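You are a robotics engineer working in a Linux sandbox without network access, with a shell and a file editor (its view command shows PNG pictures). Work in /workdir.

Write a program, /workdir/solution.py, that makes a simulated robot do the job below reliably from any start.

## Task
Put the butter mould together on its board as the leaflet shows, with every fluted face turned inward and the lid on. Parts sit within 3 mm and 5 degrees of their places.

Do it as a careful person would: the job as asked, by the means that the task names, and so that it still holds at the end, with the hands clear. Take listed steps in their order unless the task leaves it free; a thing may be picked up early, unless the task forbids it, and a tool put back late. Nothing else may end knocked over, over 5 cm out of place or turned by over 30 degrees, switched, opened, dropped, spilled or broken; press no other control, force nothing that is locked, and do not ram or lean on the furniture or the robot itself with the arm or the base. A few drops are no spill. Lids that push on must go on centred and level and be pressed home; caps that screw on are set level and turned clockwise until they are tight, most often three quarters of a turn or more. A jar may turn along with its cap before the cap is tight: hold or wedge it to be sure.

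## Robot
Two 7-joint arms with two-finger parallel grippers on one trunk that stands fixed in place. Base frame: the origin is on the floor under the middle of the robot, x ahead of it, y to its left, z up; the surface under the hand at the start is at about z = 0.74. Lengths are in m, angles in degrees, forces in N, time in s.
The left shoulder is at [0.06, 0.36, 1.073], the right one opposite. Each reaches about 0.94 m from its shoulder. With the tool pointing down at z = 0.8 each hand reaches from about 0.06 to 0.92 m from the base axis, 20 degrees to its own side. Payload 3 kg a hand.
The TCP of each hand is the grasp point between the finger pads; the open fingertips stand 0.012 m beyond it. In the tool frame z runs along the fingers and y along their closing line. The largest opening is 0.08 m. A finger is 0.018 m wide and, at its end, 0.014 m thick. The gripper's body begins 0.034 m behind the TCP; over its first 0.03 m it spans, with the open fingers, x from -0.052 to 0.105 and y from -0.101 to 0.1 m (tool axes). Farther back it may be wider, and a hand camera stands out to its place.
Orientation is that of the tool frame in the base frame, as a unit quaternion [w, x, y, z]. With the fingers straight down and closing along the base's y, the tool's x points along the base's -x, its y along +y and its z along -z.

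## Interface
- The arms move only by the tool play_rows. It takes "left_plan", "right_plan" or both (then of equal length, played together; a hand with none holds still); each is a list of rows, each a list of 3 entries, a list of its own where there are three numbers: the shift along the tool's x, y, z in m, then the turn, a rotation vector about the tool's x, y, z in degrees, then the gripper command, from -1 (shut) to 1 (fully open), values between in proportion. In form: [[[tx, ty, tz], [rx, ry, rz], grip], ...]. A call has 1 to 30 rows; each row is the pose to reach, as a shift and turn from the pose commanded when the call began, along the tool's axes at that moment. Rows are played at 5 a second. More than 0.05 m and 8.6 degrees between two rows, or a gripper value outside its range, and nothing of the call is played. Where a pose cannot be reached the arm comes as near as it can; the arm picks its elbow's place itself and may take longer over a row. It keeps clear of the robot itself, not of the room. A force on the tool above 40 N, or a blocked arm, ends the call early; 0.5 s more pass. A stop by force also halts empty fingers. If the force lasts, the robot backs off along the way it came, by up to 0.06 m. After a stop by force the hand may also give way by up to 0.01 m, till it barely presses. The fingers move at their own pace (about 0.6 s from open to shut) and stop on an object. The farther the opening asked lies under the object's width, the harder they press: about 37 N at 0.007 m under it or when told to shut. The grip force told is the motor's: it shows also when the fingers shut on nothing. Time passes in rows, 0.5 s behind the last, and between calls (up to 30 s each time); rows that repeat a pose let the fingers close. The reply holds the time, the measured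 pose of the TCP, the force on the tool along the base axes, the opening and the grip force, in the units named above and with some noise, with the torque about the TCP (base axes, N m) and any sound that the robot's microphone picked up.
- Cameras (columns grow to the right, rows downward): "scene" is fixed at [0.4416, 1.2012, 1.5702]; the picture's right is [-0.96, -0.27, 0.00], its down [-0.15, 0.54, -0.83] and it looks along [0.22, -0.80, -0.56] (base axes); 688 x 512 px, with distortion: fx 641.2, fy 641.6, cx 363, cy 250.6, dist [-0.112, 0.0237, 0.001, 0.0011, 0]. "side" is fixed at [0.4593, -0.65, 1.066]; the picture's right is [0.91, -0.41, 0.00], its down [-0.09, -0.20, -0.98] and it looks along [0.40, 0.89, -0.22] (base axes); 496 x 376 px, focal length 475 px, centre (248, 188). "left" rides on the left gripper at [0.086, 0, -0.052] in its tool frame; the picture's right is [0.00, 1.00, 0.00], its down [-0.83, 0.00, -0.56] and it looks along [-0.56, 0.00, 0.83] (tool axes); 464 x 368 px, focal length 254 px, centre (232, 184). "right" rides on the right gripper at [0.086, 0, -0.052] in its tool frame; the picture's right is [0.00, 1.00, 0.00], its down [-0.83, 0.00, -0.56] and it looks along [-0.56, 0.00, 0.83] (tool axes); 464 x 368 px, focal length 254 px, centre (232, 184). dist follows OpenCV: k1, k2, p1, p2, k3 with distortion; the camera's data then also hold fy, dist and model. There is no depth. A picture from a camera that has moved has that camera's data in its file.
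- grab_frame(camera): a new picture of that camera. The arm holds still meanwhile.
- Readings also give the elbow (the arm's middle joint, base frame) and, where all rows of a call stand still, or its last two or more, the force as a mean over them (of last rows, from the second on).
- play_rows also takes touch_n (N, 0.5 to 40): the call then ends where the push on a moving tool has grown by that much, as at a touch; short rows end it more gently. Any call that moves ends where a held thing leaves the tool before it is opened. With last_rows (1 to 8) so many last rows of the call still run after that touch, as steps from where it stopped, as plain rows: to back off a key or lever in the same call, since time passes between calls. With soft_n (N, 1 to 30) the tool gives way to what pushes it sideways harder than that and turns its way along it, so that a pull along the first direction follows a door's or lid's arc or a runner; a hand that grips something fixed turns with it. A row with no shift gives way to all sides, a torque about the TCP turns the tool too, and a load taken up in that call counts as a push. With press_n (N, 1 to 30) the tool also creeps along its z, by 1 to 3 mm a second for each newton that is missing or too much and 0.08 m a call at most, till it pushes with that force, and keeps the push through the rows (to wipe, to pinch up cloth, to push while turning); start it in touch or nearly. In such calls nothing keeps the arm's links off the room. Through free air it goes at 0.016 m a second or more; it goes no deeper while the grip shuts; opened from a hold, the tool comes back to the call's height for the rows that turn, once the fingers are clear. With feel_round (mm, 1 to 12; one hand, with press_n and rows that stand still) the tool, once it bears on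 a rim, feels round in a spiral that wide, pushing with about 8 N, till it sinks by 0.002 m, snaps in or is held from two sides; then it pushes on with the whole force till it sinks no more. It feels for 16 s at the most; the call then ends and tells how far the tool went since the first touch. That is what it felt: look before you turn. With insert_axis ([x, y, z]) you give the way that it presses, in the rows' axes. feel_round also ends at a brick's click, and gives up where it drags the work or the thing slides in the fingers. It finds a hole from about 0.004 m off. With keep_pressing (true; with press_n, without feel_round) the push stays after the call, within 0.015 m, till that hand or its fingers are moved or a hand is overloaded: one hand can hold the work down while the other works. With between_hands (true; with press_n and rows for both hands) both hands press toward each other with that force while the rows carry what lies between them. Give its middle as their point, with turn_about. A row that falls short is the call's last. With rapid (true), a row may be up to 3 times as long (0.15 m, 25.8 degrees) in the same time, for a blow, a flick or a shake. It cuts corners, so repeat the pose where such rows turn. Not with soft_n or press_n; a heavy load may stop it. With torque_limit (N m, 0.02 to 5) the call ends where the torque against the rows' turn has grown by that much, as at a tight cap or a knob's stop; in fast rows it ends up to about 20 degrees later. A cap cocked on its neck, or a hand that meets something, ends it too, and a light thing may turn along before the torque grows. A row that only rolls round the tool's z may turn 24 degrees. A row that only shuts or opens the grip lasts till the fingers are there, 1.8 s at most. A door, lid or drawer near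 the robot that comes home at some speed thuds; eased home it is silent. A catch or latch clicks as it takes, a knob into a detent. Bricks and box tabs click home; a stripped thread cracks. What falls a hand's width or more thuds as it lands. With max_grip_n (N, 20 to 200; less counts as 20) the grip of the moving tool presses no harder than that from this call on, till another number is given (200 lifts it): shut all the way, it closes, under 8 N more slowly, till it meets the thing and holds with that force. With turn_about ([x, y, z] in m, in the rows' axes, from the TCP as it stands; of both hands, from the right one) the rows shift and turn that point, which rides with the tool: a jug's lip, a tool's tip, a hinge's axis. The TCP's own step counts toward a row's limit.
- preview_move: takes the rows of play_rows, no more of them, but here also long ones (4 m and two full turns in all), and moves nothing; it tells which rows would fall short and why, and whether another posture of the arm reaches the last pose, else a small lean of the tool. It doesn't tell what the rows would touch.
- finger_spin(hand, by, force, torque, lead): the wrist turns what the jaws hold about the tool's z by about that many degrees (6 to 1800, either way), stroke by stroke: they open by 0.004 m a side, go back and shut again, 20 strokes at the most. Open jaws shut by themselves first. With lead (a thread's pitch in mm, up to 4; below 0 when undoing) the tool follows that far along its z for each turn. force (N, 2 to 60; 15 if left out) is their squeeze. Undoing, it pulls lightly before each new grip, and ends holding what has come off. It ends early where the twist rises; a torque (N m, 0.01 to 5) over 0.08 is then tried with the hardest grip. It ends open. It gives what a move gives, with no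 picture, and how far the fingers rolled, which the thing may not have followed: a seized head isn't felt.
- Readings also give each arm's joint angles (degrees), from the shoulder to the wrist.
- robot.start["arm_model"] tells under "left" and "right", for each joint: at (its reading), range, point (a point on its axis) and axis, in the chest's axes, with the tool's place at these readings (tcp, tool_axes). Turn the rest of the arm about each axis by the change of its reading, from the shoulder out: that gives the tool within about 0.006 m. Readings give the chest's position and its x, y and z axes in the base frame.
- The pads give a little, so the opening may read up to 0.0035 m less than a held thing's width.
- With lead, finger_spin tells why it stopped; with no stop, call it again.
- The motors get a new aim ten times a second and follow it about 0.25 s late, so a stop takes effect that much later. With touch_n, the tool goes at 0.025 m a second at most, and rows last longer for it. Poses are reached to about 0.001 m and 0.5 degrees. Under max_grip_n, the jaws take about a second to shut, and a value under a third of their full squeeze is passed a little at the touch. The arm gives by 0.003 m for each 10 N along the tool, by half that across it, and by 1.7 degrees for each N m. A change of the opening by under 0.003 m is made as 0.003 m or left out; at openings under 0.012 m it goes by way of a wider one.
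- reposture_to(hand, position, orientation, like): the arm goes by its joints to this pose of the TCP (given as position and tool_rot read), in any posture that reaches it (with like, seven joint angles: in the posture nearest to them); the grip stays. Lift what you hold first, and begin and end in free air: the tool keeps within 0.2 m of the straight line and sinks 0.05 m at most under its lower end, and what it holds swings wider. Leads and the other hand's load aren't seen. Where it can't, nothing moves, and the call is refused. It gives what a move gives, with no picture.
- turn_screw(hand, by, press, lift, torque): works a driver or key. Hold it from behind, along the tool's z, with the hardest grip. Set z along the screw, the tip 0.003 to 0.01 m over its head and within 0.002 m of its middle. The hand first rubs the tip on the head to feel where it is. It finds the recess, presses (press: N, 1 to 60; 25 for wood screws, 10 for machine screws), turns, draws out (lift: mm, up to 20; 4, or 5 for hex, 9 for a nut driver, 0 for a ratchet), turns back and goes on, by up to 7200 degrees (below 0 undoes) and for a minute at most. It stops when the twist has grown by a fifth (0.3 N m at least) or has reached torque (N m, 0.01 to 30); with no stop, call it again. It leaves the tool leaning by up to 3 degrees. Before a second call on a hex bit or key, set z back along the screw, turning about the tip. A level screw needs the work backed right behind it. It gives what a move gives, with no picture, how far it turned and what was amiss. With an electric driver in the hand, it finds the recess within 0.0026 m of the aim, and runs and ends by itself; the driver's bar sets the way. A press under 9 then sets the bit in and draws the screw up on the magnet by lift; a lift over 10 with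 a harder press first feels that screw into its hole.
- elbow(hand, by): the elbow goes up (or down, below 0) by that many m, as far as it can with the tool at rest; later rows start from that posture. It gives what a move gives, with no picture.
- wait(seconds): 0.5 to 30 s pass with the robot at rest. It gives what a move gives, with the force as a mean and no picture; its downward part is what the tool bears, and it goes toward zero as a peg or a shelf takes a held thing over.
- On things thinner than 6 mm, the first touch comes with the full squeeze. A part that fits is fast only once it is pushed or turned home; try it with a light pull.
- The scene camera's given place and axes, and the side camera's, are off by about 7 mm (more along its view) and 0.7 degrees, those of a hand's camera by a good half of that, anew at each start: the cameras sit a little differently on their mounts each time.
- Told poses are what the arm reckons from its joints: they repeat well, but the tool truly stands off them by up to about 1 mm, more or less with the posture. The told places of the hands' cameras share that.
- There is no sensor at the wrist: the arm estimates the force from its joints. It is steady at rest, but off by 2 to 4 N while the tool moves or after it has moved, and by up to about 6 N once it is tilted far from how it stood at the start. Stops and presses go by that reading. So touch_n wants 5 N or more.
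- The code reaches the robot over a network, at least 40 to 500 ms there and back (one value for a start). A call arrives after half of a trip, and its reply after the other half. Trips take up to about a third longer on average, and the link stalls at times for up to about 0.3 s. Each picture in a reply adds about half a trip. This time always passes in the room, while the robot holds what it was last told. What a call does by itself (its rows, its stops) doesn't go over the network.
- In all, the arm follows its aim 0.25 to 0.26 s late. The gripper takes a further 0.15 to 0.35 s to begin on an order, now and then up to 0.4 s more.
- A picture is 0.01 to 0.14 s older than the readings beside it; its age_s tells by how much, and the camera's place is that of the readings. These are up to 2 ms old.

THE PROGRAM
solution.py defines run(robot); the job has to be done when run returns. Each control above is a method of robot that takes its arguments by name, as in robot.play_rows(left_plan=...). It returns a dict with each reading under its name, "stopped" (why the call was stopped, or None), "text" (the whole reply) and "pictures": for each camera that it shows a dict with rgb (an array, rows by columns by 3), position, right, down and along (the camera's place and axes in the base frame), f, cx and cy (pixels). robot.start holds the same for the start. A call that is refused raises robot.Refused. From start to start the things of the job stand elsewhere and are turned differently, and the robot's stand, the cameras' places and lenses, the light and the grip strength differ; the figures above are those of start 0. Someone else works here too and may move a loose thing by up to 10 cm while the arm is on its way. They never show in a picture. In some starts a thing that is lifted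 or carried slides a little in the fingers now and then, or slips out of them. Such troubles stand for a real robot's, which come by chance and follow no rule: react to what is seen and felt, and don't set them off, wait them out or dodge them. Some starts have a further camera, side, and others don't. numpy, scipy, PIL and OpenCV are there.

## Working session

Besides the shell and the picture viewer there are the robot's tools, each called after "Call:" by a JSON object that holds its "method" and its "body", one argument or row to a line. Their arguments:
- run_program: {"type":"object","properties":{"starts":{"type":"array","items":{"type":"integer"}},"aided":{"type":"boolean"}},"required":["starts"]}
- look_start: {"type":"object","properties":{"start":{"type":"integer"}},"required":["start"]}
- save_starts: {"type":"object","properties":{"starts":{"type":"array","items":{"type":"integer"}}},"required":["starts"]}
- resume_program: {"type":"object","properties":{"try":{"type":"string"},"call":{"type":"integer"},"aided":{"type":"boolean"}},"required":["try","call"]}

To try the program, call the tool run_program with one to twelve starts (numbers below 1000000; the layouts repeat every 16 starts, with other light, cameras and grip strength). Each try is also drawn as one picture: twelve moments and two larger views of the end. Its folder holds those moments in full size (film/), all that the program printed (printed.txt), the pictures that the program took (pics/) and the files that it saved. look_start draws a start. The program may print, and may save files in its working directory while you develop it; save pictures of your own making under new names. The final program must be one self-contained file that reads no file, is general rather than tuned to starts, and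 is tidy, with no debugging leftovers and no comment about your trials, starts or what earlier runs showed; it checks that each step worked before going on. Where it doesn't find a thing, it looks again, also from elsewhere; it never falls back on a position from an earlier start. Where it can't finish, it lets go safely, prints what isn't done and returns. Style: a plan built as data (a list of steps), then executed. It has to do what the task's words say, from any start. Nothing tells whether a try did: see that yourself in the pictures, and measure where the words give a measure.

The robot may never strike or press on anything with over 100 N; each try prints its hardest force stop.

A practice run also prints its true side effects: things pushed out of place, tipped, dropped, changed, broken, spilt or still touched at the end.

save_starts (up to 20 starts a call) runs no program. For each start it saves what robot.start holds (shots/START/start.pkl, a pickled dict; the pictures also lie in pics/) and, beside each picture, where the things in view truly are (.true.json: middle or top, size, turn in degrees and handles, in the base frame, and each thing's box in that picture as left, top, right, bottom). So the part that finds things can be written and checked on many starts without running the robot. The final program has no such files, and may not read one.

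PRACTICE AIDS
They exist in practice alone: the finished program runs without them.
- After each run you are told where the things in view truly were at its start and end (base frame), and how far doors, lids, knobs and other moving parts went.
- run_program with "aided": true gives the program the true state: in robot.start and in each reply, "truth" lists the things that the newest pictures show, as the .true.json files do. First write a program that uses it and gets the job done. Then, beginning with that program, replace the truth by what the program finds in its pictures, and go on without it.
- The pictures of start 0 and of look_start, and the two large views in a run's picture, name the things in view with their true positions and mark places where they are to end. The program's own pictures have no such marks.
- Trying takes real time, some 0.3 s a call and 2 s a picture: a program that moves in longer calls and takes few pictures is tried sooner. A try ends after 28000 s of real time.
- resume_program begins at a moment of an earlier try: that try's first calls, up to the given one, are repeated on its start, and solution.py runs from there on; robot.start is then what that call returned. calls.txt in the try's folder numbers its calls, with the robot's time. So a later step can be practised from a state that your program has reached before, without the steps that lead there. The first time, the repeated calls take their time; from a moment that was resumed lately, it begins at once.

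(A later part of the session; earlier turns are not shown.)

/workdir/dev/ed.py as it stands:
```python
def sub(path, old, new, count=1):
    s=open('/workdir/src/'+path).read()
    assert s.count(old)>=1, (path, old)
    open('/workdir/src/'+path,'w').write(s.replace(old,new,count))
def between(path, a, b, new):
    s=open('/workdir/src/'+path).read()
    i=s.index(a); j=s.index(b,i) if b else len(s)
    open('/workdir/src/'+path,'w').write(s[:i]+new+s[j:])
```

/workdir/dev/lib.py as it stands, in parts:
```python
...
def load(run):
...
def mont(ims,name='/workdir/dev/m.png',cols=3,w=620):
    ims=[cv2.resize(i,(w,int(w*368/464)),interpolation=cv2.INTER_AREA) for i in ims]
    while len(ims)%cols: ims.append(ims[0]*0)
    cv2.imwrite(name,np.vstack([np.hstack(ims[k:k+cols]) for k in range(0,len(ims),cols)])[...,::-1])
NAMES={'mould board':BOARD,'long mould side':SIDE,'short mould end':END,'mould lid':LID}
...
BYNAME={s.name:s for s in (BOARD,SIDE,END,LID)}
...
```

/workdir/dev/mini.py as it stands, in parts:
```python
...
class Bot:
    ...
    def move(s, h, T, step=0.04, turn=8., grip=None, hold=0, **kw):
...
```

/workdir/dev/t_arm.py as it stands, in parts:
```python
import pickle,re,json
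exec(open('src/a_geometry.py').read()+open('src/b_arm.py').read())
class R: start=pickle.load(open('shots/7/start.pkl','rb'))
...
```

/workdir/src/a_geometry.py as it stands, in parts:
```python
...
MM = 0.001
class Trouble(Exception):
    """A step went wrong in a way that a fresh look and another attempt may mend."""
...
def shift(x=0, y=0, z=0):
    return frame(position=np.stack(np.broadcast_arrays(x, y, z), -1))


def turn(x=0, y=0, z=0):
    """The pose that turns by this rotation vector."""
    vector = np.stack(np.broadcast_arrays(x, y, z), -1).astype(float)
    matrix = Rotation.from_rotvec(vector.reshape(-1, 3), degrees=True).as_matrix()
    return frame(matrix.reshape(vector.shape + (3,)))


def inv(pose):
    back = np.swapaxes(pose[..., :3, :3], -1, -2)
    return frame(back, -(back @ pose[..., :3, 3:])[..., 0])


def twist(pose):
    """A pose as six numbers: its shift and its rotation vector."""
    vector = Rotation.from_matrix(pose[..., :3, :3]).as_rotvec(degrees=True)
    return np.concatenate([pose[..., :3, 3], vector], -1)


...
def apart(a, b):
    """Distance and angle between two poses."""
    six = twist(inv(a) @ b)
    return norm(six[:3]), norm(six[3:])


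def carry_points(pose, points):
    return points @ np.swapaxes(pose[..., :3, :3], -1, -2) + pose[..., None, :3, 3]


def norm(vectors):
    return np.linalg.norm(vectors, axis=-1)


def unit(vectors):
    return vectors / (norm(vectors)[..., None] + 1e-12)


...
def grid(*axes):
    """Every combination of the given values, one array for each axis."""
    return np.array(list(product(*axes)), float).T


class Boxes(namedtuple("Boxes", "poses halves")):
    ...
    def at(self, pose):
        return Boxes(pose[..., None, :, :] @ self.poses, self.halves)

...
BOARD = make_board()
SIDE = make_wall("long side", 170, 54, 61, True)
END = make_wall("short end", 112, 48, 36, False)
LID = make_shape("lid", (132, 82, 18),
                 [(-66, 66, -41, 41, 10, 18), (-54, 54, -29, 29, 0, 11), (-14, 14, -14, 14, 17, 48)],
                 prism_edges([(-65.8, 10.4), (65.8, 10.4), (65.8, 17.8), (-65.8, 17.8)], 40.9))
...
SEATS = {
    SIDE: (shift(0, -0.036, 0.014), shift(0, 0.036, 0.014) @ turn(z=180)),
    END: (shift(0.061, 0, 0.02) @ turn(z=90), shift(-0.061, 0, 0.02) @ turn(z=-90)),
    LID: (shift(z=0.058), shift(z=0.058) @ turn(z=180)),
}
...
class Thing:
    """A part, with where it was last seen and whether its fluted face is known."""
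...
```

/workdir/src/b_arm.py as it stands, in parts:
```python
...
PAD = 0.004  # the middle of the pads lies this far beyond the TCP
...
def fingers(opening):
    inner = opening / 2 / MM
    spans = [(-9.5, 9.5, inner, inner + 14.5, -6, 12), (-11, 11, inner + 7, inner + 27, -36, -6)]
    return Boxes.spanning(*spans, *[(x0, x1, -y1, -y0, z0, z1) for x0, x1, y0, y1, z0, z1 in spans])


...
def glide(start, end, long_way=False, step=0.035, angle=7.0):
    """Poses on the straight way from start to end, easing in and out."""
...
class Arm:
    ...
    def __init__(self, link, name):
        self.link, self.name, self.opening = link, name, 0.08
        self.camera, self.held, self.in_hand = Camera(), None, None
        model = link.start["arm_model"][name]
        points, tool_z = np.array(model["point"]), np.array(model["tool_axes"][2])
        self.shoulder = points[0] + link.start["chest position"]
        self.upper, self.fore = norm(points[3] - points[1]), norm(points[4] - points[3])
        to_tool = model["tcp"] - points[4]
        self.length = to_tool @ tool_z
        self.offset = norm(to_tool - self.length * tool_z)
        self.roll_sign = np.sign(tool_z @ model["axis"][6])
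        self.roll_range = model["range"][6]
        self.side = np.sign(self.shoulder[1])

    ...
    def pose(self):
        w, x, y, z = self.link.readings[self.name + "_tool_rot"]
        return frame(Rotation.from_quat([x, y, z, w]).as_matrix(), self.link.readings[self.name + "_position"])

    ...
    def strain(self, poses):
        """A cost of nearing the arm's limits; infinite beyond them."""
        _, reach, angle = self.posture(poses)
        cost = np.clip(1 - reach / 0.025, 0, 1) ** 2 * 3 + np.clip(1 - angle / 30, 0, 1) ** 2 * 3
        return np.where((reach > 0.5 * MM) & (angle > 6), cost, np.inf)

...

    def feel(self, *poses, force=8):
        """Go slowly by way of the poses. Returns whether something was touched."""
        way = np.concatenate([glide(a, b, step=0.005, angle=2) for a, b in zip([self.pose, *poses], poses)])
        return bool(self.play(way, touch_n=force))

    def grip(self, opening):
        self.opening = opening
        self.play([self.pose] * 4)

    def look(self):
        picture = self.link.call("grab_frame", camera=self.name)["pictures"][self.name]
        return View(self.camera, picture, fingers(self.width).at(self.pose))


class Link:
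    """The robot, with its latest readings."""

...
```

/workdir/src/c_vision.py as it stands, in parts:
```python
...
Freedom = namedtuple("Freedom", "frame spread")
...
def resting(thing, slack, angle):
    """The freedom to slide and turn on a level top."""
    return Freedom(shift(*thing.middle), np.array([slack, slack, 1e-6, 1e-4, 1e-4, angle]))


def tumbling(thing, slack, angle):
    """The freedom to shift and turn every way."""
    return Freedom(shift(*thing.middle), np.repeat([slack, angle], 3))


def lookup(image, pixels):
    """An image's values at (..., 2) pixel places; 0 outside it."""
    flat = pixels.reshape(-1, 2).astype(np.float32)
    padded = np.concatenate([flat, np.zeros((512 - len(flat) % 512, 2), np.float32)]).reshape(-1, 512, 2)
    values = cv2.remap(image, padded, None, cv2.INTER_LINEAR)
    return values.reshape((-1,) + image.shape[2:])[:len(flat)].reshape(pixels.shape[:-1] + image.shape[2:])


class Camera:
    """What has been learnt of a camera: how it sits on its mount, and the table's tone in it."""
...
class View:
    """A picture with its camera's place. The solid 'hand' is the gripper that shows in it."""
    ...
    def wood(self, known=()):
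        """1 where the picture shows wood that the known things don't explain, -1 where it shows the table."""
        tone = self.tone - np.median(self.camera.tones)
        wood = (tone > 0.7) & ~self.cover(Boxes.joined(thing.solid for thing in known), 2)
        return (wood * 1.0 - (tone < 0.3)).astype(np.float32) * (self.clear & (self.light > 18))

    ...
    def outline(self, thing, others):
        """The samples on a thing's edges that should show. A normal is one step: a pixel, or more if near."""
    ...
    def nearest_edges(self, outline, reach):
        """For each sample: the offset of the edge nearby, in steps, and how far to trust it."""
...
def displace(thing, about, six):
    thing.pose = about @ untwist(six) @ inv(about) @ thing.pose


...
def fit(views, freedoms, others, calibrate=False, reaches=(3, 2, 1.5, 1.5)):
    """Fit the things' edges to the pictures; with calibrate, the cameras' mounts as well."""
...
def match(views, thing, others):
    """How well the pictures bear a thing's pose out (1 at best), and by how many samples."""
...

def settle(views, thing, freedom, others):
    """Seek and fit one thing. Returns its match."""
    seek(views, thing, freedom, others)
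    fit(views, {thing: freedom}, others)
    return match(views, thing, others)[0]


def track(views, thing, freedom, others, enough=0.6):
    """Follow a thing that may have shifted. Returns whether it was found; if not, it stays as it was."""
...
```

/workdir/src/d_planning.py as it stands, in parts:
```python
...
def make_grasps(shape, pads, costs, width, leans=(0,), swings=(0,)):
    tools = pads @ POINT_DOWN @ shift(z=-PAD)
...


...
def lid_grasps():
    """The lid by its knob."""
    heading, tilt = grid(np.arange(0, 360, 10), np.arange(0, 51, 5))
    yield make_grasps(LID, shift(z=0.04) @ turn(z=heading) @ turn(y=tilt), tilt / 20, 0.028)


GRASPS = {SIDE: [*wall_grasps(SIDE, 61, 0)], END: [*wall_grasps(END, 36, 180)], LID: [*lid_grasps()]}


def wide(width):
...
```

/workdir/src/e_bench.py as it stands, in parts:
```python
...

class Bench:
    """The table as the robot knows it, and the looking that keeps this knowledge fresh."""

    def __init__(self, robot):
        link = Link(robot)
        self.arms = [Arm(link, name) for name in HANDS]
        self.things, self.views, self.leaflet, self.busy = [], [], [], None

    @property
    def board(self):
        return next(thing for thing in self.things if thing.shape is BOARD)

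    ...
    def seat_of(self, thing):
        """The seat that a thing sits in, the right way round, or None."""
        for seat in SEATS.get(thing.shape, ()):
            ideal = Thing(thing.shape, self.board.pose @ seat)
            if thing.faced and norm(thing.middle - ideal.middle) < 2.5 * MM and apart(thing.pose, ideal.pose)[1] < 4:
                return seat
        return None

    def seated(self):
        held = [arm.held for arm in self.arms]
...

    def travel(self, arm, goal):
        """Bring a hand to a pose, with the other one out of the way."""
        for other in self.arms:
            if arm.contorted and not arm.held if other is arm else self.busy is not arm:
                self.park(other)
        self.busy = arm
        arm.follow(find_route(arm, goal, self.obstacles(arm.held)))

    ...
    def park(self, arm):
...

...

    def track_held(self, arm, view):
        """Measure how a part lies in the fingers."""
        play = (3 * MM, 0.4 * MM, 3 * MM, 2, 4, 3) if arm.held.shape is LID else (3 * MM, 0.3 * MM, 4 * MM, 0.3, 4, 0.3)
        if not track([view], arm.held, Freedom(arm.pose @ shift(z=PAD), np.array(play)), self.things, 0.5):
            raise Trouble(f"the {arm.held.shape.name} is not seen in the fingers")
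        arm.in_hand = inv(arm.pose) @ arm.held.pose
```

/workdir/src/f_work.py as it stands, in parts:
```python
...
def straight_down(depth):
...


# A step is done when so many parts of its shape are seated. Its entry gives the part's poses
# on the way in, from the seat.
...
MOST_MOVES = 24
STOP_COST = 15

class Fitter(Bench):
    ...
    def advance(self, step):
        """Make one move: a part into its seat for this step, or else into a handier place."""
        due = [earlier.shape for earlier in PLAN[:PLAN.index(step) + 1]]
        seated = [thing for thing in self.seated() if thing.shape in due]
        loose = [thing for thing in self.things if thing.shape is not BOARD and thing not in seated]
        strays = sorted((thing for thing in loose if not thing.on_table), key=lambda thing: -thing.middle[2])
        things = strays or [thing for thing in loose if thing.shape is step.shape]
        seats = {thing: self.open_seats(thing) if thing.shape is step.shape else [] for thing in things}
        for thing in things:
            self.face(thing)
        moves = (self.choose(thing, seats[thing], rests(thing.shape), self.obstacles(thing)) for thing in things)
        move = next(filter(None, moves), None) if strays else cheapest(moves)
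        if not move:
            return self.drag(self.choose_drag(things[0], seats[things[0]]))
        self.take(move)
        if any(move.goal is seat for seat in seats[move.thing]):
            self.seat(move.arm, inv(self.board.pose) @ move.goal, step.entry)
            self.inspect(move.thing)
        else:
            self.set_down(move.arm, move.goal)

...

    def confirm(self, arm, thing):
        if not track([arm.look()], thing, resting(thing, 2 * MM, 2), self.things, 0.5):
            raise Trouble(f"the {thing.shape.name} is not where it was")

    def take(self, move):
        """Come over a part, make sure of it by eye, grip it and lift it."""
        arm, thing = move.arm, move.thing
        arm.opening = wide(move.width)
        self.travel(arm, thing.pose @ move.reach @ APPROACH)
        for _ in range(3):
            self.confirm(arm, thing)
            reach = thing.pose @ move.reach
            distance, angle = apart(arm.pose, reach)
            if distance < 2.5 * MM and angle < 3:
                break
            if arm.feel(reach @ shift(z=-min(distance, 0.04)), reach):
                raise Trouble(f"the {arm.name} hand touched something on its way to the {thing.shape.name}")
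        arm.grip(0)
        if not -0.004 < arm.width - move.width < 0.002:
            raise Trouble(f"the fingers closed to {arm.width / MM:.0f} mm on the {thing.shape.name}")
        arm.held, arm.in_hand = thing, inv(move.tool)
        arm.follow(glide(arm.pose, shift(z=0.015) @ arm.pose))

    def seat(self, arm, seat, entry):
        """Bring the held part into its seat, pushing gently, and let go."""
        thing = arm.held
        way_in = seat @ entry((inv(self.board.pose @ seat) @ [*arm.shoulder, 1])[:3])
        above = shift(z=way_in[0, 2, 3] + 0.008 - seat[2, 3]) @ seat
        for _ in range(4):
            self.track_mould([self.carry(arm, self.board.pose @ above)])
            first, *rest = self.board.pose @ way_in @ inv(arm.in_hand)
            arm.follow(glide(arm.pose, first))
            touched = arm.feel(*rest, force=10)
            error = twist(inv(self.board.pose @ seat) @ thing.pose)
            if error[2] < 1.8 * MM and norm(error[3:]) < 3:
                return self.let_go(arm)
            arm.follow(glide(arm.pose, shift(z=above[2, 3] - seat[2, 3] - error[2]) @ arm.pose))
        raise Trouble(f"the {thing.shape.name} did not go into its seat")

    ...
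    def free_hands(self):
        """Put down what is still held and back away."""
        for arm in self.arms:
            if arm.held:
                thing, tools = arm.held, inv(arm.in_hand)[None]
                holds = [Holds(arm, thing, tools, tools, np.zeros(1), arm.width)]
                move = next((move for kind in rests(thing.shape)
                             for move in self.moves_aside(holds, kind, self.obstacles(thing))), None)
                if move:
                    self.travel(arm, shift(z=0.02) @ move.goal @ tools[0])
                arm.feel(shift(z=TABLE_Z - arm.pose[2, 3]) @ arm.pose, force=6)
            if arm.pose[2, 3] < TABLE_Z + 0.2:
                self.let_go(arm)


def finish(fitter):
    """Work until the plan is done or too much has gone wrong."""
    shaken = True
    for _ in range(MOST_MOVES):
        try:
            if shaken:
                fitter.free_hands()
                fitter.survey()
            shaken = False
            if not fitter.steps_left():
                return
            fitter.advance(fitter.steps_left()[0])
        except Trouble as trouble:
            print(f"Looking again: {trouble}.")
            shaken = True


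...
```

```bash
cd /workdir; export OMP_NUM_THREADS=1; cat > dev/t_held3.py <<'E'
exec(open('/workdir/dev/lib.py').read())
out=[]
for f in sorted(glob.glob('/tmp/held_0*.pkl')):
    log,_=pickle.load(open('runs/'+f[10:-4]+'/log.pkl','rb'))
    for d in pickle.load(open(f,'rb')):
        t=Thing(BYNAME[d['shape']],d['tool']@d['in0'])
        mid=t.middle+(0.015*t.pose[:3,2] if t.shape is LID else 0)
        tr=min((x for x in log[d['call']][2]['truth'] if NAMES.get(x['name']) is t.shape),key=lambda x:norm(x['centre']-mid))
        d['true']=(tr['centre']-mid)@d['tool'][:3,:3]*1e3; d['tilt']=tr['tilt']; d['run']=f[-6:-4]
        d['dz']=(tr['centre']-mid)[2]*1e3; d['span']=np.ptp(tr['foot_top_z'])
        out.append(d)
pickle.dump(out,open('/tmp/heldall.pkl','wb'))
T=np.array([d['true'] for d in out]); q=norm(T)<3.5
print(len(out),q.sum(),T[q].mean(0),T[q].std(0))
for d in out:
    if norm(d['true'])>=2.8 or d['tilt']>1: print(d['run'],d['grasp'],d['call'],d['shape'][:5],int(d['width']*1e3),d['true'].round(0),'dz',round(d['dz']),'tilt',d['tilt'])
E
python3 dev/t_held3.py
```

```text
211 190 [-0.227  0.066  0.092] [0.943 0.513 0.797]
28 59 69 long  53 [ 0. -0.  2.] dz -2 tilt 87
28 89 99 long  53 [4. 0. 5.] dz -6 tilt 90
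28 89 101 long  53 [ 4. -0.  5.] dz -6 tilt 90
28 104 116 long  11 [0. 1. 0.] dz 0 tilt 44
28 104 118 long  11 [1. 0. 0.] dz 0 tilt 34
28 104 120 long  11 [ 0. -0.  0.] dz 0 tilt 6
28 129 141 short 47 [-0.  0.  0.] dz 0 tilt 90
28 144 156 short 11 [-0. -0.  1.] dz -1 tilt 27
28 144 158 short 11 [0. 0. 1.] dz -1 tilt 20
28 193 204 short 47 [-0. -0.  0.] dz 0 tilt 90
29 41 59 long  11 [1. 0. 0.] dz 0 tilt 2
29 145 153 short 11 [-3. -0. 15.] dz -15 tilt 0
29 145 155 short 11 [-3. -0. 15.] dz -15 tilt 0
29 145 157 short 11 [-3.  0. 15.] dz -15 tilt 1
29 163 173 short 11 [-0. -0. -0.] dz 0 tilt 4
29 163 175 short 11 [-0.  1.  0.] dz 0 tilt 5
30 33 44 long  11 [0. 0. 0.] dz 0 tilt 2
30 33 49 long  11 [0. 0. 1.] dz -1 tilt 2
30 33 54 long  11 [ 0.  0. -0.] dz 0 tilt 3
30 60 70 short 11 [ 0.  1. 19.] dz -19 tilt 1
30 60 72 short 11 [ 0.  1. 19.] dz -19 tilt 1
30 60 74 short 11 [ 0.  1. 18.] dz -18 tilt 1
30 80 91 short 11 [ 0. -0. -0.] dz 0 tilt 6
30 80 93 short 11 [ 1. -0.  1.] dz -1 tilt 4
30 101 114 lid 26 [-1.  1.  4.] dz -4 tilt 0
30 101 116 lid 26 [-2. -0.  4.] dz -4 tilt 0
30 101 118 lid 26 [-2. -0.  3.] dz -3 tilt 0
31 16 25 long  11 [-1.  1. -1.] dz 1 tilt 16
31 16 27 long  11 [-1. -0. -1.] dz 1 tilt 16
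31 37 48 long  11 [0. 0. 1.] dz -1 tilt 3
31 56 67 short 11 [-2.  0. -0.] dz 0 tilt 3
31 56 69 short 11 [-2. -0. -1.] dz 1 tilt 2
31 77 86 short 11 [-0.  0. -1.] dz 1 tilt 7
31 77 88 short 11 [-0.  0. -1.] dz 1 tilt 2
32 34 42 long  11 [-0. -1.  0.] dz 0 tilt 13
32 34 44 long  11 [-1. -0.  1.] dz -1 tilt 6
32 34 46 long  11 [-1. -1.  0.] dz -1 tilt 2
32 72 81 short 11 [-0.  0.  1.] dz 0 tilt 49
32 72 83 short 11 [-1.  0.  0.] dz 0 tilt 47
32 72 85 short 11 [-2.  1. -0.] dz 0 tilt 39
32 72 87 short 11 [-2.  1.  0.] dz -1 tilt 22
33 34 44 long  11 [-1.  1. -0.] dz 0 tilt 3
33 49 60 long  11 [ 0.  0. -0.] dz 0 tilt 4
34 33 42 long  11 [-1. -1.  0.] dz 0 tilt 3
34 33 49 long  11 [-0. -1. -0.] dz 0 tilt 4
34 108 120 short 11 [ 0. -0. -1.] dz 0 tilt 42
34 108 122 short 11 [ 1.  0. -1.] dz 1 tilt 19
34 108 124 short 11 [ 0. -1. -0.] dz 0 tilt 12
34 108 131 short 11 [ 0.  0. -0.] dz 1 tilt 2
34 138 150 lid 27 [0. 1. 1.] dz -1 tilt 65
34 138 152 lid 27 [-0.  1. -0.] dz 0 tilt 64
34 138 154 lid 27 [-1.  0.  0.] dz -1 tilt 23
34 138 156 lid 27 [-1. -1. -0.] dz -1 tilt 5
34 138 158 lid 27 [-1. -1. -1.] dz 0 tilt 2
35 16 25 long  11 [-2. -0. -1.] dz 1 tilt 6
35 34 44 long  11 [-3.  0. 15.] dz -15 tilt 1
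35 34 46 long  11 [-2. -0. 14.] dz -14 tilt 1
35 79 88 short 11 [-1.  0. -1.] dz 1 tilt 13
35 79 90 short 11 [-1. -1. -2.] dz 2 tilt 11
35 98 109 short 47 [ 1. -0. -0.] dz 1 tilt 117
35 98 112 short 47 [-2.  0.  6.] dz -3 tilt 90
35 98 114 short 47 [-2.  1.  7.] dz -4 tilt 90
35 117 128 short 11 [11.  0.  5.] dz -6 tilt 61
35 117 130 short 11 [12.  0.  4.] dz 0 tilt 41
35 117 132 short 11 [11.  1.  5.] dz 2 tilt 28
35 117 134 short 11 [12.  0.  5.] dz 2 tilt 1
35 140 151 lid 27 [-0. -1.  1.] dz -1 tilt 64
35 140 153 lid 27 [ 0. -0.  1.] dz -1 tilt 65
35 140 156 lid 27 [-0.  0.  1.] dz -1 tilt 18
35 140 158 lid 27 [1. 0. 1.] dz 0 tilt 5
36 16 37 long  11 [-0.  1.  0.] dz 0 tilt 2
36 65 75 long  11 [ 0. -1.  3.] dz -3 tilt 4
36 65 78 long  11 [-0.  0.  3.] dz -3 tilt 0
36 111 120 short 11 [-0. -0. -1.] dz 0 tilt 2
36 111 122 short 11 [ 1. -0. -0.] dz 0 tilt 2
36 130 142 short 11 [-1. -2.  4.] dz -3 tilt 13
36 130 145 short 11 [-1. -0.  3.] dz -3 tilt 4
36 130 147 short 11 [-0.  0.  3.] dz -3 tilt 0
37 42 52 long  11 [-3. -0.  1.] dz -1 tilt 0
37 83 94 short 11 [2. 1. 1.] dz -1 tilt 46
37 83 96 short 11 [2. 1. 0.] dz -1 tilt 37
37 83 98 short 11 [ 1. -0.  1.] dz 0 tilt 8
37 107 115 lid 27 [ 3. -1. -0.] dz 0 tilt 0
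37 107 117 lid 27 [ 3. -1. -0.] dz 0 tilt 0
38 19 27 long  11 [18. -0. 20.] dz -17 tilt 1
38 96 105 long  11 [1. 1. 1.] dz 0 tilt 15
38 96 113 long  11 [-1. -0.  1.] dz -1 tilt 2
38 120 130 short 11 [ 1.  0. -1.] dz 1 tilt 2
38 120 132 short 11 [ 1.  1. -0.] dz 0 tilt 2
38 141 152 short 11 [-0.  1. -1.] dz 1 tilt 8
38 141 154 short 11 [-0.  0. -1.] dz 1 tilt 4
39 55 65 short 11 [-0.  0.  0.] dz 0 tilt 2
39 55 67 short 11 [-0. -0.  1.] dz -1 tilt 2
39 75 86 short 11 [ 1.  0. -1.] dz 1 tilt 29
39 75 88 short 11 [ 1.  1. -1.] dz 1 tilt 12
```

```bash
cd /workdir; export OMP_NUM_THREADS=1; cat > dev/t_held4.py <<'E'
exec(open('/workdir/dev/lib.py').read())
D=pickle.load(open('/tmp/heldall.pkl','rb'))[int(sys.argv[1])::2]
def crisp(view,thing,others):
    o=view.outline(thing,others); off,tr=view.nearest_edges(o,2)
    inside = lookup(view.wood(), o.pixels - 2.5 * o.normals)
    return dict(cross=unit(o.normals)[:,1]**2,off=off,tr=tr,spill=(inside<-.5)&o.outer,outer=o.outer)
R=[]; t0=time.time()
for d in D:
    c=Camera(); c.mount=d['mount']; c.tones=d['tones']
    v=View(c,d['pic'],fingers(d['width']).at(d['tool']))
    t=Thing(BYNAME[d['shape']],d['tool']@d['in0']); others=[Thing(BYNAME[n],p) for n,p in d['others']]
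    before=t.pose; m0=t.middle; about=d['tool']@shift(z=PAD); found=[]
    play=np.array((2*MM,.4*MM,2*MM,1.5,1.5,2) if t.shape is LID else (1.5*MM,.3*MM,1.5*MM,.2,.4,.2))
    raw=crisp(v,t,others)
    for x,z in product((0,6,-6,12,-12,18,-18),(0,4,8,12,16,20,24)):
        t.pose=before; displace(t,about,(x*MM,0,z*MM,0,0,0))
        fit([v],{t:Freedom(about,play)},others)
        found.append(dict(d=(t.middle-m0)@d['tool'][:3,:3]*1e3,rot=twist(inv(about)@t.pose@inv(before)@about)[3:],match=match([v],t,others),**crisp(v,t,others)))
    R.append(dict({k:d[k] for k in ('run','grasp','call','shape','width','true','tool')},found=found,raw=raw))
pickle.dump(R,open(f'/tmp/hr{sys.argv[1]}.pkl','wb')); print((time.time()-t0)/len(D))
E
python3 dev/t_held4.py 0 & python3 dev/t_held4.py 1; wait
cat > dev/t_held5.py <<'E'
import pickle,numpy as np
np.set_printoptions(suppress=True,linewidth=170,precision=2)
norm=np.linalg.norm
R=sorted(pickle.load(open('/tmp/hr0.pkl','rb'))+pickle.load(open('/tmp/hr1.pkl','rb')),key=lambda r:(r['run'],r['call']))
def sc(f,wc=4,floor=20,sig=.7):
    w=1+wc*f['cross']
    return (w*(np.minimum(2*f['tr'],1)*np.exp(-(f['off']/sig)**2)-f['spill'])).sum()/max(w.sum(),floor)
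if __name__=='__main__':
  for r in R:
    F=r['found']; s=np.array([sc(f) for f in F]); b=F[s.argmax()]
    e0=norm((F[0]['d']-r['true'])[[0,2]]); eb=norm((b['d']-r['true'])[[0,2]])
    if norm(r['true'])>2.9 or eb>3 or e0>3:
        near=max([x for x,f in zip(s,F) if norm(f['d']-r['true'])<3],default=0)
        print(r['run'],r['call'],r['shape'][:5],int(r['width']*1e3),'true',r['true'][[0,2]].round(0),f"first {s[0]:.2f} m{F[0]['match'][0]:.2f}",F[0]['d'][[0,2]].round(0),f"best {s.max():.2f}",b['d'][[0,2]].round(0),f"neartrue {near:.2f} e {eb:.0f}")
E
python3 dev/t_held5.py
```

```text
0.3696609247298468
0.36976219798034093
28 99 long  53 true [4. 5.] first 0.23 m0.51 [-1.  3.] best 0.84 [3. 5.] neartrue 0.84 e 1
28 101 long  53 true [4. 5.] first 0.25 m0.52 [-1.  3.] best 0.85 [3. 7.] neartrue 0.85 e 2
29 52 long  11 true [0. 0.] first 0.56 m0.81 [0. 0.] best 0.64 [18.  1.] neartrue 0.56 e 18
29 137 long  11 true [0. 1.] first 0.31 m0.59 [-0.  0.] best 0.43 [17.  3.] neartrue 0.31 e 17
29 153 short 11 true [-3. 15.] first 0.17 m0.58 [-0.  1.] best 0.71 [-2. 15.] neartrue 0.71 e 1
29 155 short 11 true [-3. 15.] first 0.12 m0.33 [-0.  1.] best 0.52 [-1. 12.] neartrue 0.44 e 4
29 157 short 11 true [-3. 15.] first 0.10 m0.32 [-0.  1.] best 0.66 [17. 16.] neartrue 0.55 e 20
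29 177 short 11 true [-0. -0.] first 0.66 m0.84 [ 1. -0.] best 0.74 [19.  4.] neartrue 0.66 e 19
30 70 short 11 true [ 0. 19.] first 0.20 m0.38 [1. 0.] best 0.73 [ 1. 20.] neartrue 0.73 e 1
30 72 short 11 true [ 0. 19.] first 0.25 m0.42 [-0.  0.] best 0.68 [ 2. 14.] neartrue 0.57 e 5
30 74 short 11 true [ 0. 18.] first 0.23 m0.34 [-0.  0.] best 0.77 [ 1. 17.] neartrue 0.77 e 2
30 114 lid 26 true [-1.  4.] first 0.17 m0.08 [0. 3.] best 0.61 [-1.  5.] neartrue 0.61 e 0
30 116 lid 26 true [-2.  4.] first 0.69 m1.00 [-1.  5.] best 0.69 [-1.  5.] neartrue 0.69 e 1
30 118 lid 26 true [-2.  3.] first 0.69 m0.99 [-1.  5.] best 0.69 [-1.  5.] neartrue 0.69 e 2
33 81 short 11 true [-1. -0.] first 0.51 m0.78 [-1. -1.] best 0.73 [17.  3.] neartrue 0.51 e 18
34 44 long  11 true [-0. -0.] first 0.47 m0.75 [ 0. -0.] best 0.54 [18.  1.] neartrue 0.51 e 18
34 49 long  11 true [-0. -0.] first 0.45 m0.81 [ 0. -0.] best 0.48 [18.  1.] neartrue 0.47 e 18
34 122 short 11 true [ 1. -1.] first 0.50 m0.80 [ 1. -0.] best 0.64 [6. 4.] neartrue 0.50 e 7
35 44 long  11 true [-3. 15.] first 0.29 m0.18 [0. 1.] best 0.83 [-1. 13.] neartrue 0.83 e 2
35 46 long  11 true [-2. 14.] first 0.34 m0.42 [0. 2.] best 0.69 [-1. 13.] neartrue 0.69 e 2
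35 112 short 47 true [-2.  6.] first 0.40 m0.61 [-2.  6.] best 0.51 [-3.  8.] neartrue 0.51 e 2
35 114 short 47 true [-2.  7.] first 0.25 m0.44 [-1.  4.] best 0.53 [-3.  9.] neartrue 0.53 e 2
35 128 short 11 true [11.  5.] first 0.29 m0.62 [ 0. -1.] best 0.70 [12. -0.] neartrue 0.65 e 5
35 130 short 11 true [12.  4.] first 0.30 m0.68 [ 0. -0.] best 0.71 [13.  0.] neartrue 0.66 e 4
35 132 short 11 true [11.  5.] first 0.31 m0.72 [ 0. -1.] best 0.82 [12. -0.] neartrue 0.70 e 5
35 134 short 11 true [12.  5.] first 0.42 m0.88 [ 0. -0.] best 0.78 [11.  4.] neartrue 0.78 e 2
36 37 long  11 true [-0.  0.] first 0.42 m0.73 [ 1. -0.] best 0.71 [18.  0.] neartrue 0.59 e 18
36 75 long  11 true [0. 3.] first 0.74 m1.00 [1. 2.] best 0.77 [1. 3.] neartrue 0.77 e 1
36 78 long  11 true [-0.  3.] first 0.54 m0.84 [0. 1.] best 0.56 [0. 3.] neartrue 0.56 e 0
36 142 short 11 true [-1.  4.] first 0.66 m0.72 [-0.  1.] best 0.76 [-1.  3.] neartrue 0.76 e 0
36 145 short 11 true [-1.  3.] first 0.76 m0.94 [0. 1.] best 0.90 [-0.  3.] neartrue 0.90 e 0
36 147 short 11 true [-0.  3.] first 0.77 m0.94 [1. 1.] best 0.87 [-0.  4.] neartrue 0.87 e 0
37 72 short 11 true [-2.  0.] first 0.48 m0.83 [ 0. -0.] best 0.64 [20.  4.] neartrue 0.48 e 21
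37 100 short 11 true [ 1. -0.] first 0.44 m0.89 [ 0. -1.] best 0.70 [8. 4.] neartrue 0.44 e 8
37 115 lid 27 true [ 3. -0.] first 0.65 m0.90 [1. 1.] best 0.65 [1. 1.] neartrue 0.65 e 3
37 117 lid 27 true [ 3. -0.] first 0.64 m0.94 [1. 1.] best 0.64 [1. 1.] neartrue 0.64 e 3
38 27 long  11 true [18. 20.] first 0.06 m0.12 [0. 1.] best 0.71 [20. 19.] neartrue 0.71 e 2
38 108 long  11 true [-0.  0.] first 0.49 m0.99 [0. 0.] best 0.62 [17.  5.] neartrue 0.52 e 18
39 30 long  11 true [ 1. -0.] first 0.46 m0.62 [1. 0.] best 0.61 [18.  2.] neartrue 0.46 e 17
39 69 short 11 true [-1. -0.] first 0.56 m0.83 [-0.  1.] best 0.78 [18.  4.] neartrue 0.77 e 19
```

```bash
cd /workdir; export OMP_NUM_THREADS=1; cat > dev/t_held6.py <<'E'
exec(open('dev/t_held5.py').read().split("if __name__")[0])
from itertools import product
def sc2(f,wc,b,sig):
    w=1+wc*f['cross']
    return (w*(np.minimum(2*f['tr'],1)*np.exp(-(f['off']/sig)**2)-f['spill']-b)).sum()
res=[]
for wc,b,sig in product((0,2,4,8),(0,.15,.3,.45),(.7,1.1)):
    S=[np.array([sc2(f,wc,b,sig) for f in r['found']]) for r in R]
    D=[np.array([f['d'] for f in r['found']]) for r in R]
    for ev,px in product((0,3,6,10,15),(0,.3,.6)):
        E=[]
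        for r,s,d in zip(R,S,D):
            k=(s-ev*(norm(d,axis=1)>2.5)-px*abs(d[:,0])).argmax(); E.append(norm((d[k]-r['true'])[[0,2]]))
        E=np.array(E); res.append((np.minimum(E,10).mean(),(E>3.5).sum(),(E>6).sum(),wc,b,sig,ev,px))
for r in sorted(res)[:14]: print(np.array(r))
_,_,_,wc,b,sig,ev,px=min(res)
for r in R:
    s=np.array([sc2(f,wc,b,sig) for f in r['found']]); d=np.array([f['d'] for f in r['found']])
    k=(s-ev*(norm(d,axis=1)>2.5)-px*abs(d[:,0])).argmax(); e=norm((d[k]-r['true'])[[0,2]])
    if e>3: print(r['run'],r['call'],r['shape'][:5],r['true'][[0,2]].round(),d[k][[0,2]].round(),s[0].round(),s[k].round(),np.round(r['found'][k]['match'],2))
E
python3 dev/t_held6.py
```

```text
[1.15 3.   0.   0.   0.3  1.1  6.   0.  ]
[1.16 4.   0.   0.   0.3  1.1  3.   0.3 ]
[1.17 4.   0.   0.   0.45 1.1  3.   0.  ]
[1.17 6.   0.   0.   0.45 0.7  3.   0.  ]
[1.17 7.   0.   0.   0.3  0.7  6.   0.  ]
[1.18 3.   0.   0.   0.15 1.1  6.   0.  ]
[1.18 7.   0.   0.   0.15 0.7  6.   0.  ]
[1.18 4.   0.   0.   0.15 1.1  3.   0.3 ]
[1.19 7.   0.   0.   0.   0.7  6.   0.  ]
[1.2  7.   3.   0.   0.45 0.7  0.   0.6 ]
[1.2  6.   1.   0.   0.15 0.7  3.   0.3 ]
[ 1.2  6.   0.   2.   0.3  0.7 10.   0. ]
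[1.2  6.   0.   2.   0.45 0.7  6.   0.3 ]
[1.2  5.   1.   0.   0.45 1.1  6.   0.  ]
29 153 short [-3. 15.] [-1. 12.] 4.0 24.0 [ 0.88 48.  ]
29 155 short [-3. 15.] [-1. 12.] -1.0 16.0 [ 0.7 46. ]
35 128 short [11.  5.] [12. -0.] 7.0 15.0 [ 0.94 33.  ]
35 132 short [11.  5.] [12. -0.] 8.0 18.0 [ 0.91 33.  ]
36 142 short [-1.  4.] [-0.  1.] 14.0 14.0 [ 0.72 32.  ]
```

```bash
cd /workdir; export OMP_NUM_THREADS=1; python3 - <<'E'
exec(open('/workdir/dev/lib.py').read())
ims=[]
log,_=pickle.load(open('runs/015_start30/log.pkl','rb'))
for i,(n,k,r) in enumerate(log):
    if n=='grab_frame' and i>100: print(i,k,end='; ')
for i in (104,106,114):
    for j in range(i,i+4):
        if log[j][0]=='grab_frame': ims.append(next(iter(log[j][2]['pictures'].values()))['rgb']); break
im=log[0][2]['pictures']
if 'side' in im: print('side')
mont(ims,cols=3,w=520)
E
```

```text
101 {'camera': 'right'}; 106 {'camera': 'left'}; 108 {'camera': 'left'}; 112 {'camera': 'left'}; 114 {'camera': 'left'}; 116 {'camera': 'left'}; 118 {'camera': 'left'}; 125 {'camera': 'left'}; side
```

View /workdir/dev/m.png

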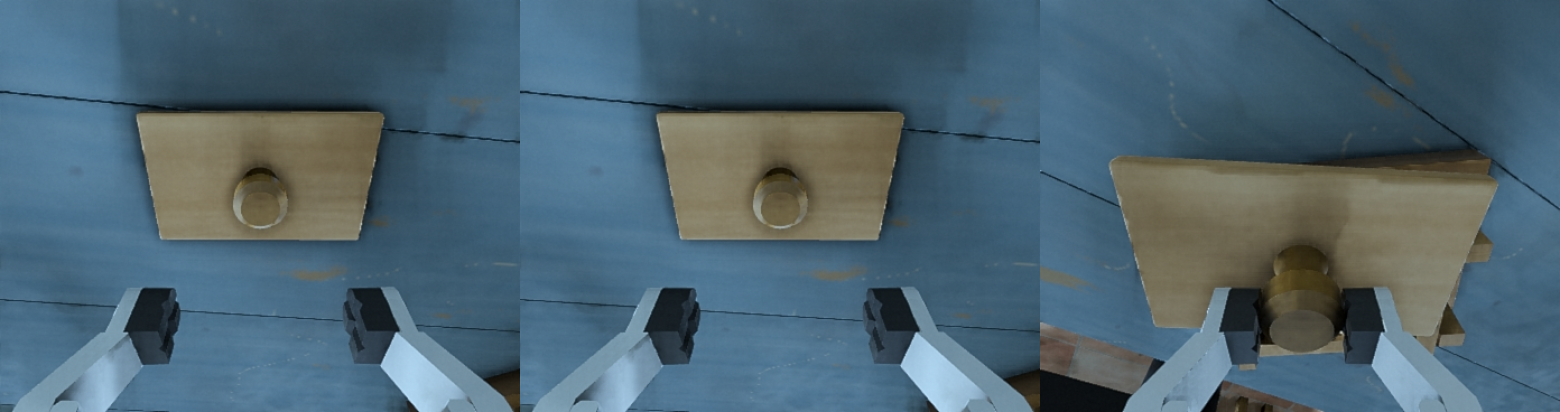

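```bash
cd /workdir; export OMP_NUM_THREADS=1; cp -r src /tmp/src_015; python3 - <<'E'
exec(open('/workdir/dev/ed.py').read())
# 1 false touches
between('b_arm.py','    def feel(self','    def grip(','''    def feel(self, *poses, force=8):
        """Go slowly by way of the poses. Returns whether something was touched.

        The force reading can jump in free air, so a stop only counts once the hand gets no farther.
        """
        way = np.concatenate([glide(a, b, step=0.005, angle=2) for a, b in zip([self.pose, *poses], poses)])
        for attempt in range(6):
            before = self.pose
            if not self.play(way, touch_n=force):
                return False
            if attempt and apart(before, self.pose)[0] < 2 * MM:
                break
            way = way[min(unlikeness(way, self.pose).argmin() + 1, len(way) - 1):]
        return True

''')
sub('a_geometry.py','def carry_points(','''def unlikeness(a, b):
    """One measure of how two poses differ: 1 is 0.1 m, or about 40 degrees."""
    return np.linalg.norm((a - b) * (1, 1, 1, 10), axis=(-1, -2))


def carry_points(''')
sub('b_arm.py','''        self.camera, self.held, self.in_hand = Camera(), None, None
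''','''        self.camera, self.held, self.in_hand, self.mishaps = Camera(), None, None, []
''')
sub('b_arm.py','''        """A cost of nearing the arm's limits; infinite beyond them."""''','''        """A cost of nearing the arm's limits or a pose where things went wrong; infinite out of reach."""''')
sub('b_arm.py','''        return np.where((reach > 0.5 * MM)''','''        cost += sum(3 * np.maximum(1 - unlikeness(poses, mishap), 0) for mishap in self.mishaps)
        return np.where((reach > 0.5 * MM)''')
# 3 in-hand
sub('c_vision.py','def settle(views','''def support(view, thing, others):
    """The evidence for a thing's pose in one picture, summed over its edges."""
    outline = view.outline(thing, others)
    offset, trust = view.nearest_edges(outline, 2)
    spilt = outline.outer & (lookup(view.wood(), outline.pixels - 2.5 * outline.normals) < -0.5)
    return (np.minimum(2 * trust, 1) * np.exp(-(offset / 1.1) ** 2) - spilt - 0.3).sum()


def settle(views''')
between('e_bench.py','    def track_held(',None,'''    def track_held(self, arm, view):
        """Measure how a part lies in the fingers, where it may have slid."""
        thing, gripped, pads = arm.held, arm.held.pose, arm.pose @ shift(z=PAD)
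        play = Freedom(pads, np.array(PLAY_OF_KNOB if thing.shape is LID else PLAY_OF_WALL))
        found = []
        for x, z in product(np.arange(-18, 19, 6) * MM, np.arange(-4, 25, 4) * MM):
            thing.pose = pads @ shift(x, 0, z) @ inv(pads) @ gripped
            fit([view], {thing: play}, self.things)
            slid = norm(twist(inv(pads) @ thing.pose @ inv(gripped) @ pads)[:3]) > 2.5 * MM
            found.append((support(view, thing, self.things) - 6 * slid, slid, thing.pose))
        _, slid, thing.pose = max(found, key=lambda guess: guess[0])
        seen = match([view], thing, self.things)[0] > 0.45
        if not seen or not (slid or thing.shape is LID):
            thing.pose = gripped
        if not seen:
            raise Trouble(f"the {thing.shape.name} is not seen in the fingers")
        arm.in_hand = inv(arm.pose) @ thing.pose


''')
sub('e_bench.py','''

class Bench:''','''# How far a held part may lie off a guess at it, about the tool's axes.
PLAY_OF_KNOB = (2 * MM, 0.4 * MM, 2 * MM, 1.5, 1.5, 2)
PLAY_OF_WALL = (1.5 * MM, 0.3 * MM, 1.5 * MM, 0.2, 0.4, 0.2)


class Bench:''')
between('e_bench.py','        for other in self.arms:\n            if arm.contorted','        self.busy = arm','''        if self.busy is not arm:
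            self.park(next(other for other in self.arms if other is not arm))
        if arm.contorted and not arm.held:
            self.park(arm)
''')
sub('e_bench.py',"return next(thing for thing in self.things if thing.shape is BOARD)","return next((thing for thing in self.things if thing.shape is BOARD), None)")
sub('e_bench.py',"for seat in SEATS.get(thing.shape, ()):","for seat in SEATS.get(thing.shape, ()) if self.board else ():")
# 4 knob
between('d_planning.py','    heading, tilt = grid(np.arange(0, 360, 10)','\n\nGRASPS =','''    height, heading, tilt = grid((34, 40), np.arange(0, 360, 10), np.arange(0, 51, 5))
    pads = shift(z=height * MM) @ turn(z=heading) @ turn(y=tilt)
    yield make_grasps(LID, pads, tilt / 20 + (height - 34) / 3, 0.028)
''')
# 2 confirm
between('f_work.py','    def confirm(','    def take(','''    def confirm(self, arm, thing):
        """Make sure by eye of where a thing lies."""
        views, leeways = [arm.look()], (resting(thing, 2 * MM, 2), tumbling(thing, MM, 0.5))
        if not any(track(views, thing, leeway, self.things, 0.5) for leeway in leeways):
            raise Trouble(f"the {thing.shape.name} is not where it was")

''')
sub('f_work.py',"reach @ shift(z=-min(distance, 0.04)), reach):","reach @ shift(z=-min(distance, 0.04)), reach, force=10):")
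between('f_work.py','# A step is done when','STOP_COST','''# A step is done when so many parts of its shape are seated. Its entry gives the part's poses on the
# way in, from the seat; a part that stops higher than the margin has met something on that way.
Step = namedtuple("Step", "task shape count entry margin")
PLAN = (
    Step("stand the first long side in its groove", SIDE, 1, into_groove, 2.2 * MM),
    Step("stand the second long side in its groove", SIDE, 2, into_groove, 2.2 * MM),
    Step("lap the first short end over the sides", END, 1, straight_down(0.048), 6 * MM),
    Step("lap the second short end over the sides", END, 2, straight_down(0.048), 6 * MM),
    Step("put the lid on", LID, 1, straight_down(0.01), 4 * MM),
)
MOST_MOVES = 40
''')
sub('f_work.py',"move.goal, step.entry)","move.goal, step)")
sub('f_work.py',"def seat(self, arm, seat, entry):","def seat(self, arm, seat, step):")
sub('f_work.py',"seat @ entry(","seat @ step.entry(")
sub('f_work.py',"        for _ in range(4):\n            self.track_mould","        for _ in range(2):\n            self.track_mould")
sub('f_work.py',"touched = arm.feel(*rest","arm.feel(*rest")
sub('f_work.py',"error[2] < 1.8 * MM","error[2] < step.margin")
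sub('f_work.py',"self.travel(arm, shift(z=0.02) @ move.goal @ tools[0])","self.travel(arm, shift(z=0.04) @ move.goal @ tools[0])")
sub('f_work.py','''            shaken = True


''','''            shaken = True
            if fitter.busy:
                fitter.busy.mishaps.append(fitter.busy.pose)


''')
E
dev/build.sh; cat > dev/t_held7.py <<'E'
exec(open('/workdir/dev/lib.py').read())
D=pickle.load(open('/tmp/heldall.pkl','rb'))[int(sys.argv[1])::2]; E=[]
class A: pass
for d in D:
    c=Camera(); c.mount=d['mount']; c.tones=d['tones']
    v=View(c,d['pic'],fingers(d['width']).at(d['tool']))
    t=Thing(BYNAME[d['shape']],d['tool']@d['in0']); m0=t.middle
    B=A(); B.things=[t]+[Thing(BYNAME[n],p) for n,p in d['others']]; a=A(); a.held=t; a.pose=d['tool']
    try: Bench.track_held(B,a,v)
    except Trouble as e: print(d['run'],d['call'],e); continue
    e=(t.middle-m0)@d['tool'][:3,:3]*1e3-d['true']; E.append(e)
    if norm(e)>3.2: print(d['run'],d['call'],d['shape'],d['true'].round(),e.round(1))
print(np.std(E,0))
E
python3 dev/t_held7.py 0 & python3 dev/t_held7.py 1; wait
```

```text
1502 solution.py
29 155 short end [-3. -0. 15.] [ 2.2 -0.2 -2.8]
35 128 short end [11.  0.  5.] [ 0.7 -0.4 -4.8]
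35 132 short end [11.  1.  5.] [ 0.9 -0.7 -4.9]
36 145 short end [-1. -0.  3.] [ 0.7  0.  -3.4]
[0.928 0.489 1.19 ]
29 153 short end [-3. -0. 15.] [ 2.  -0.7 -2.4]
36 142 short end [-1. -2.  4.] [ 1.2  1.5 -3.6]
36 147 short end [-0.  0.  3.] [ 0.3 -0.4 -3.4]
[0.9   0.502 1.048]
```

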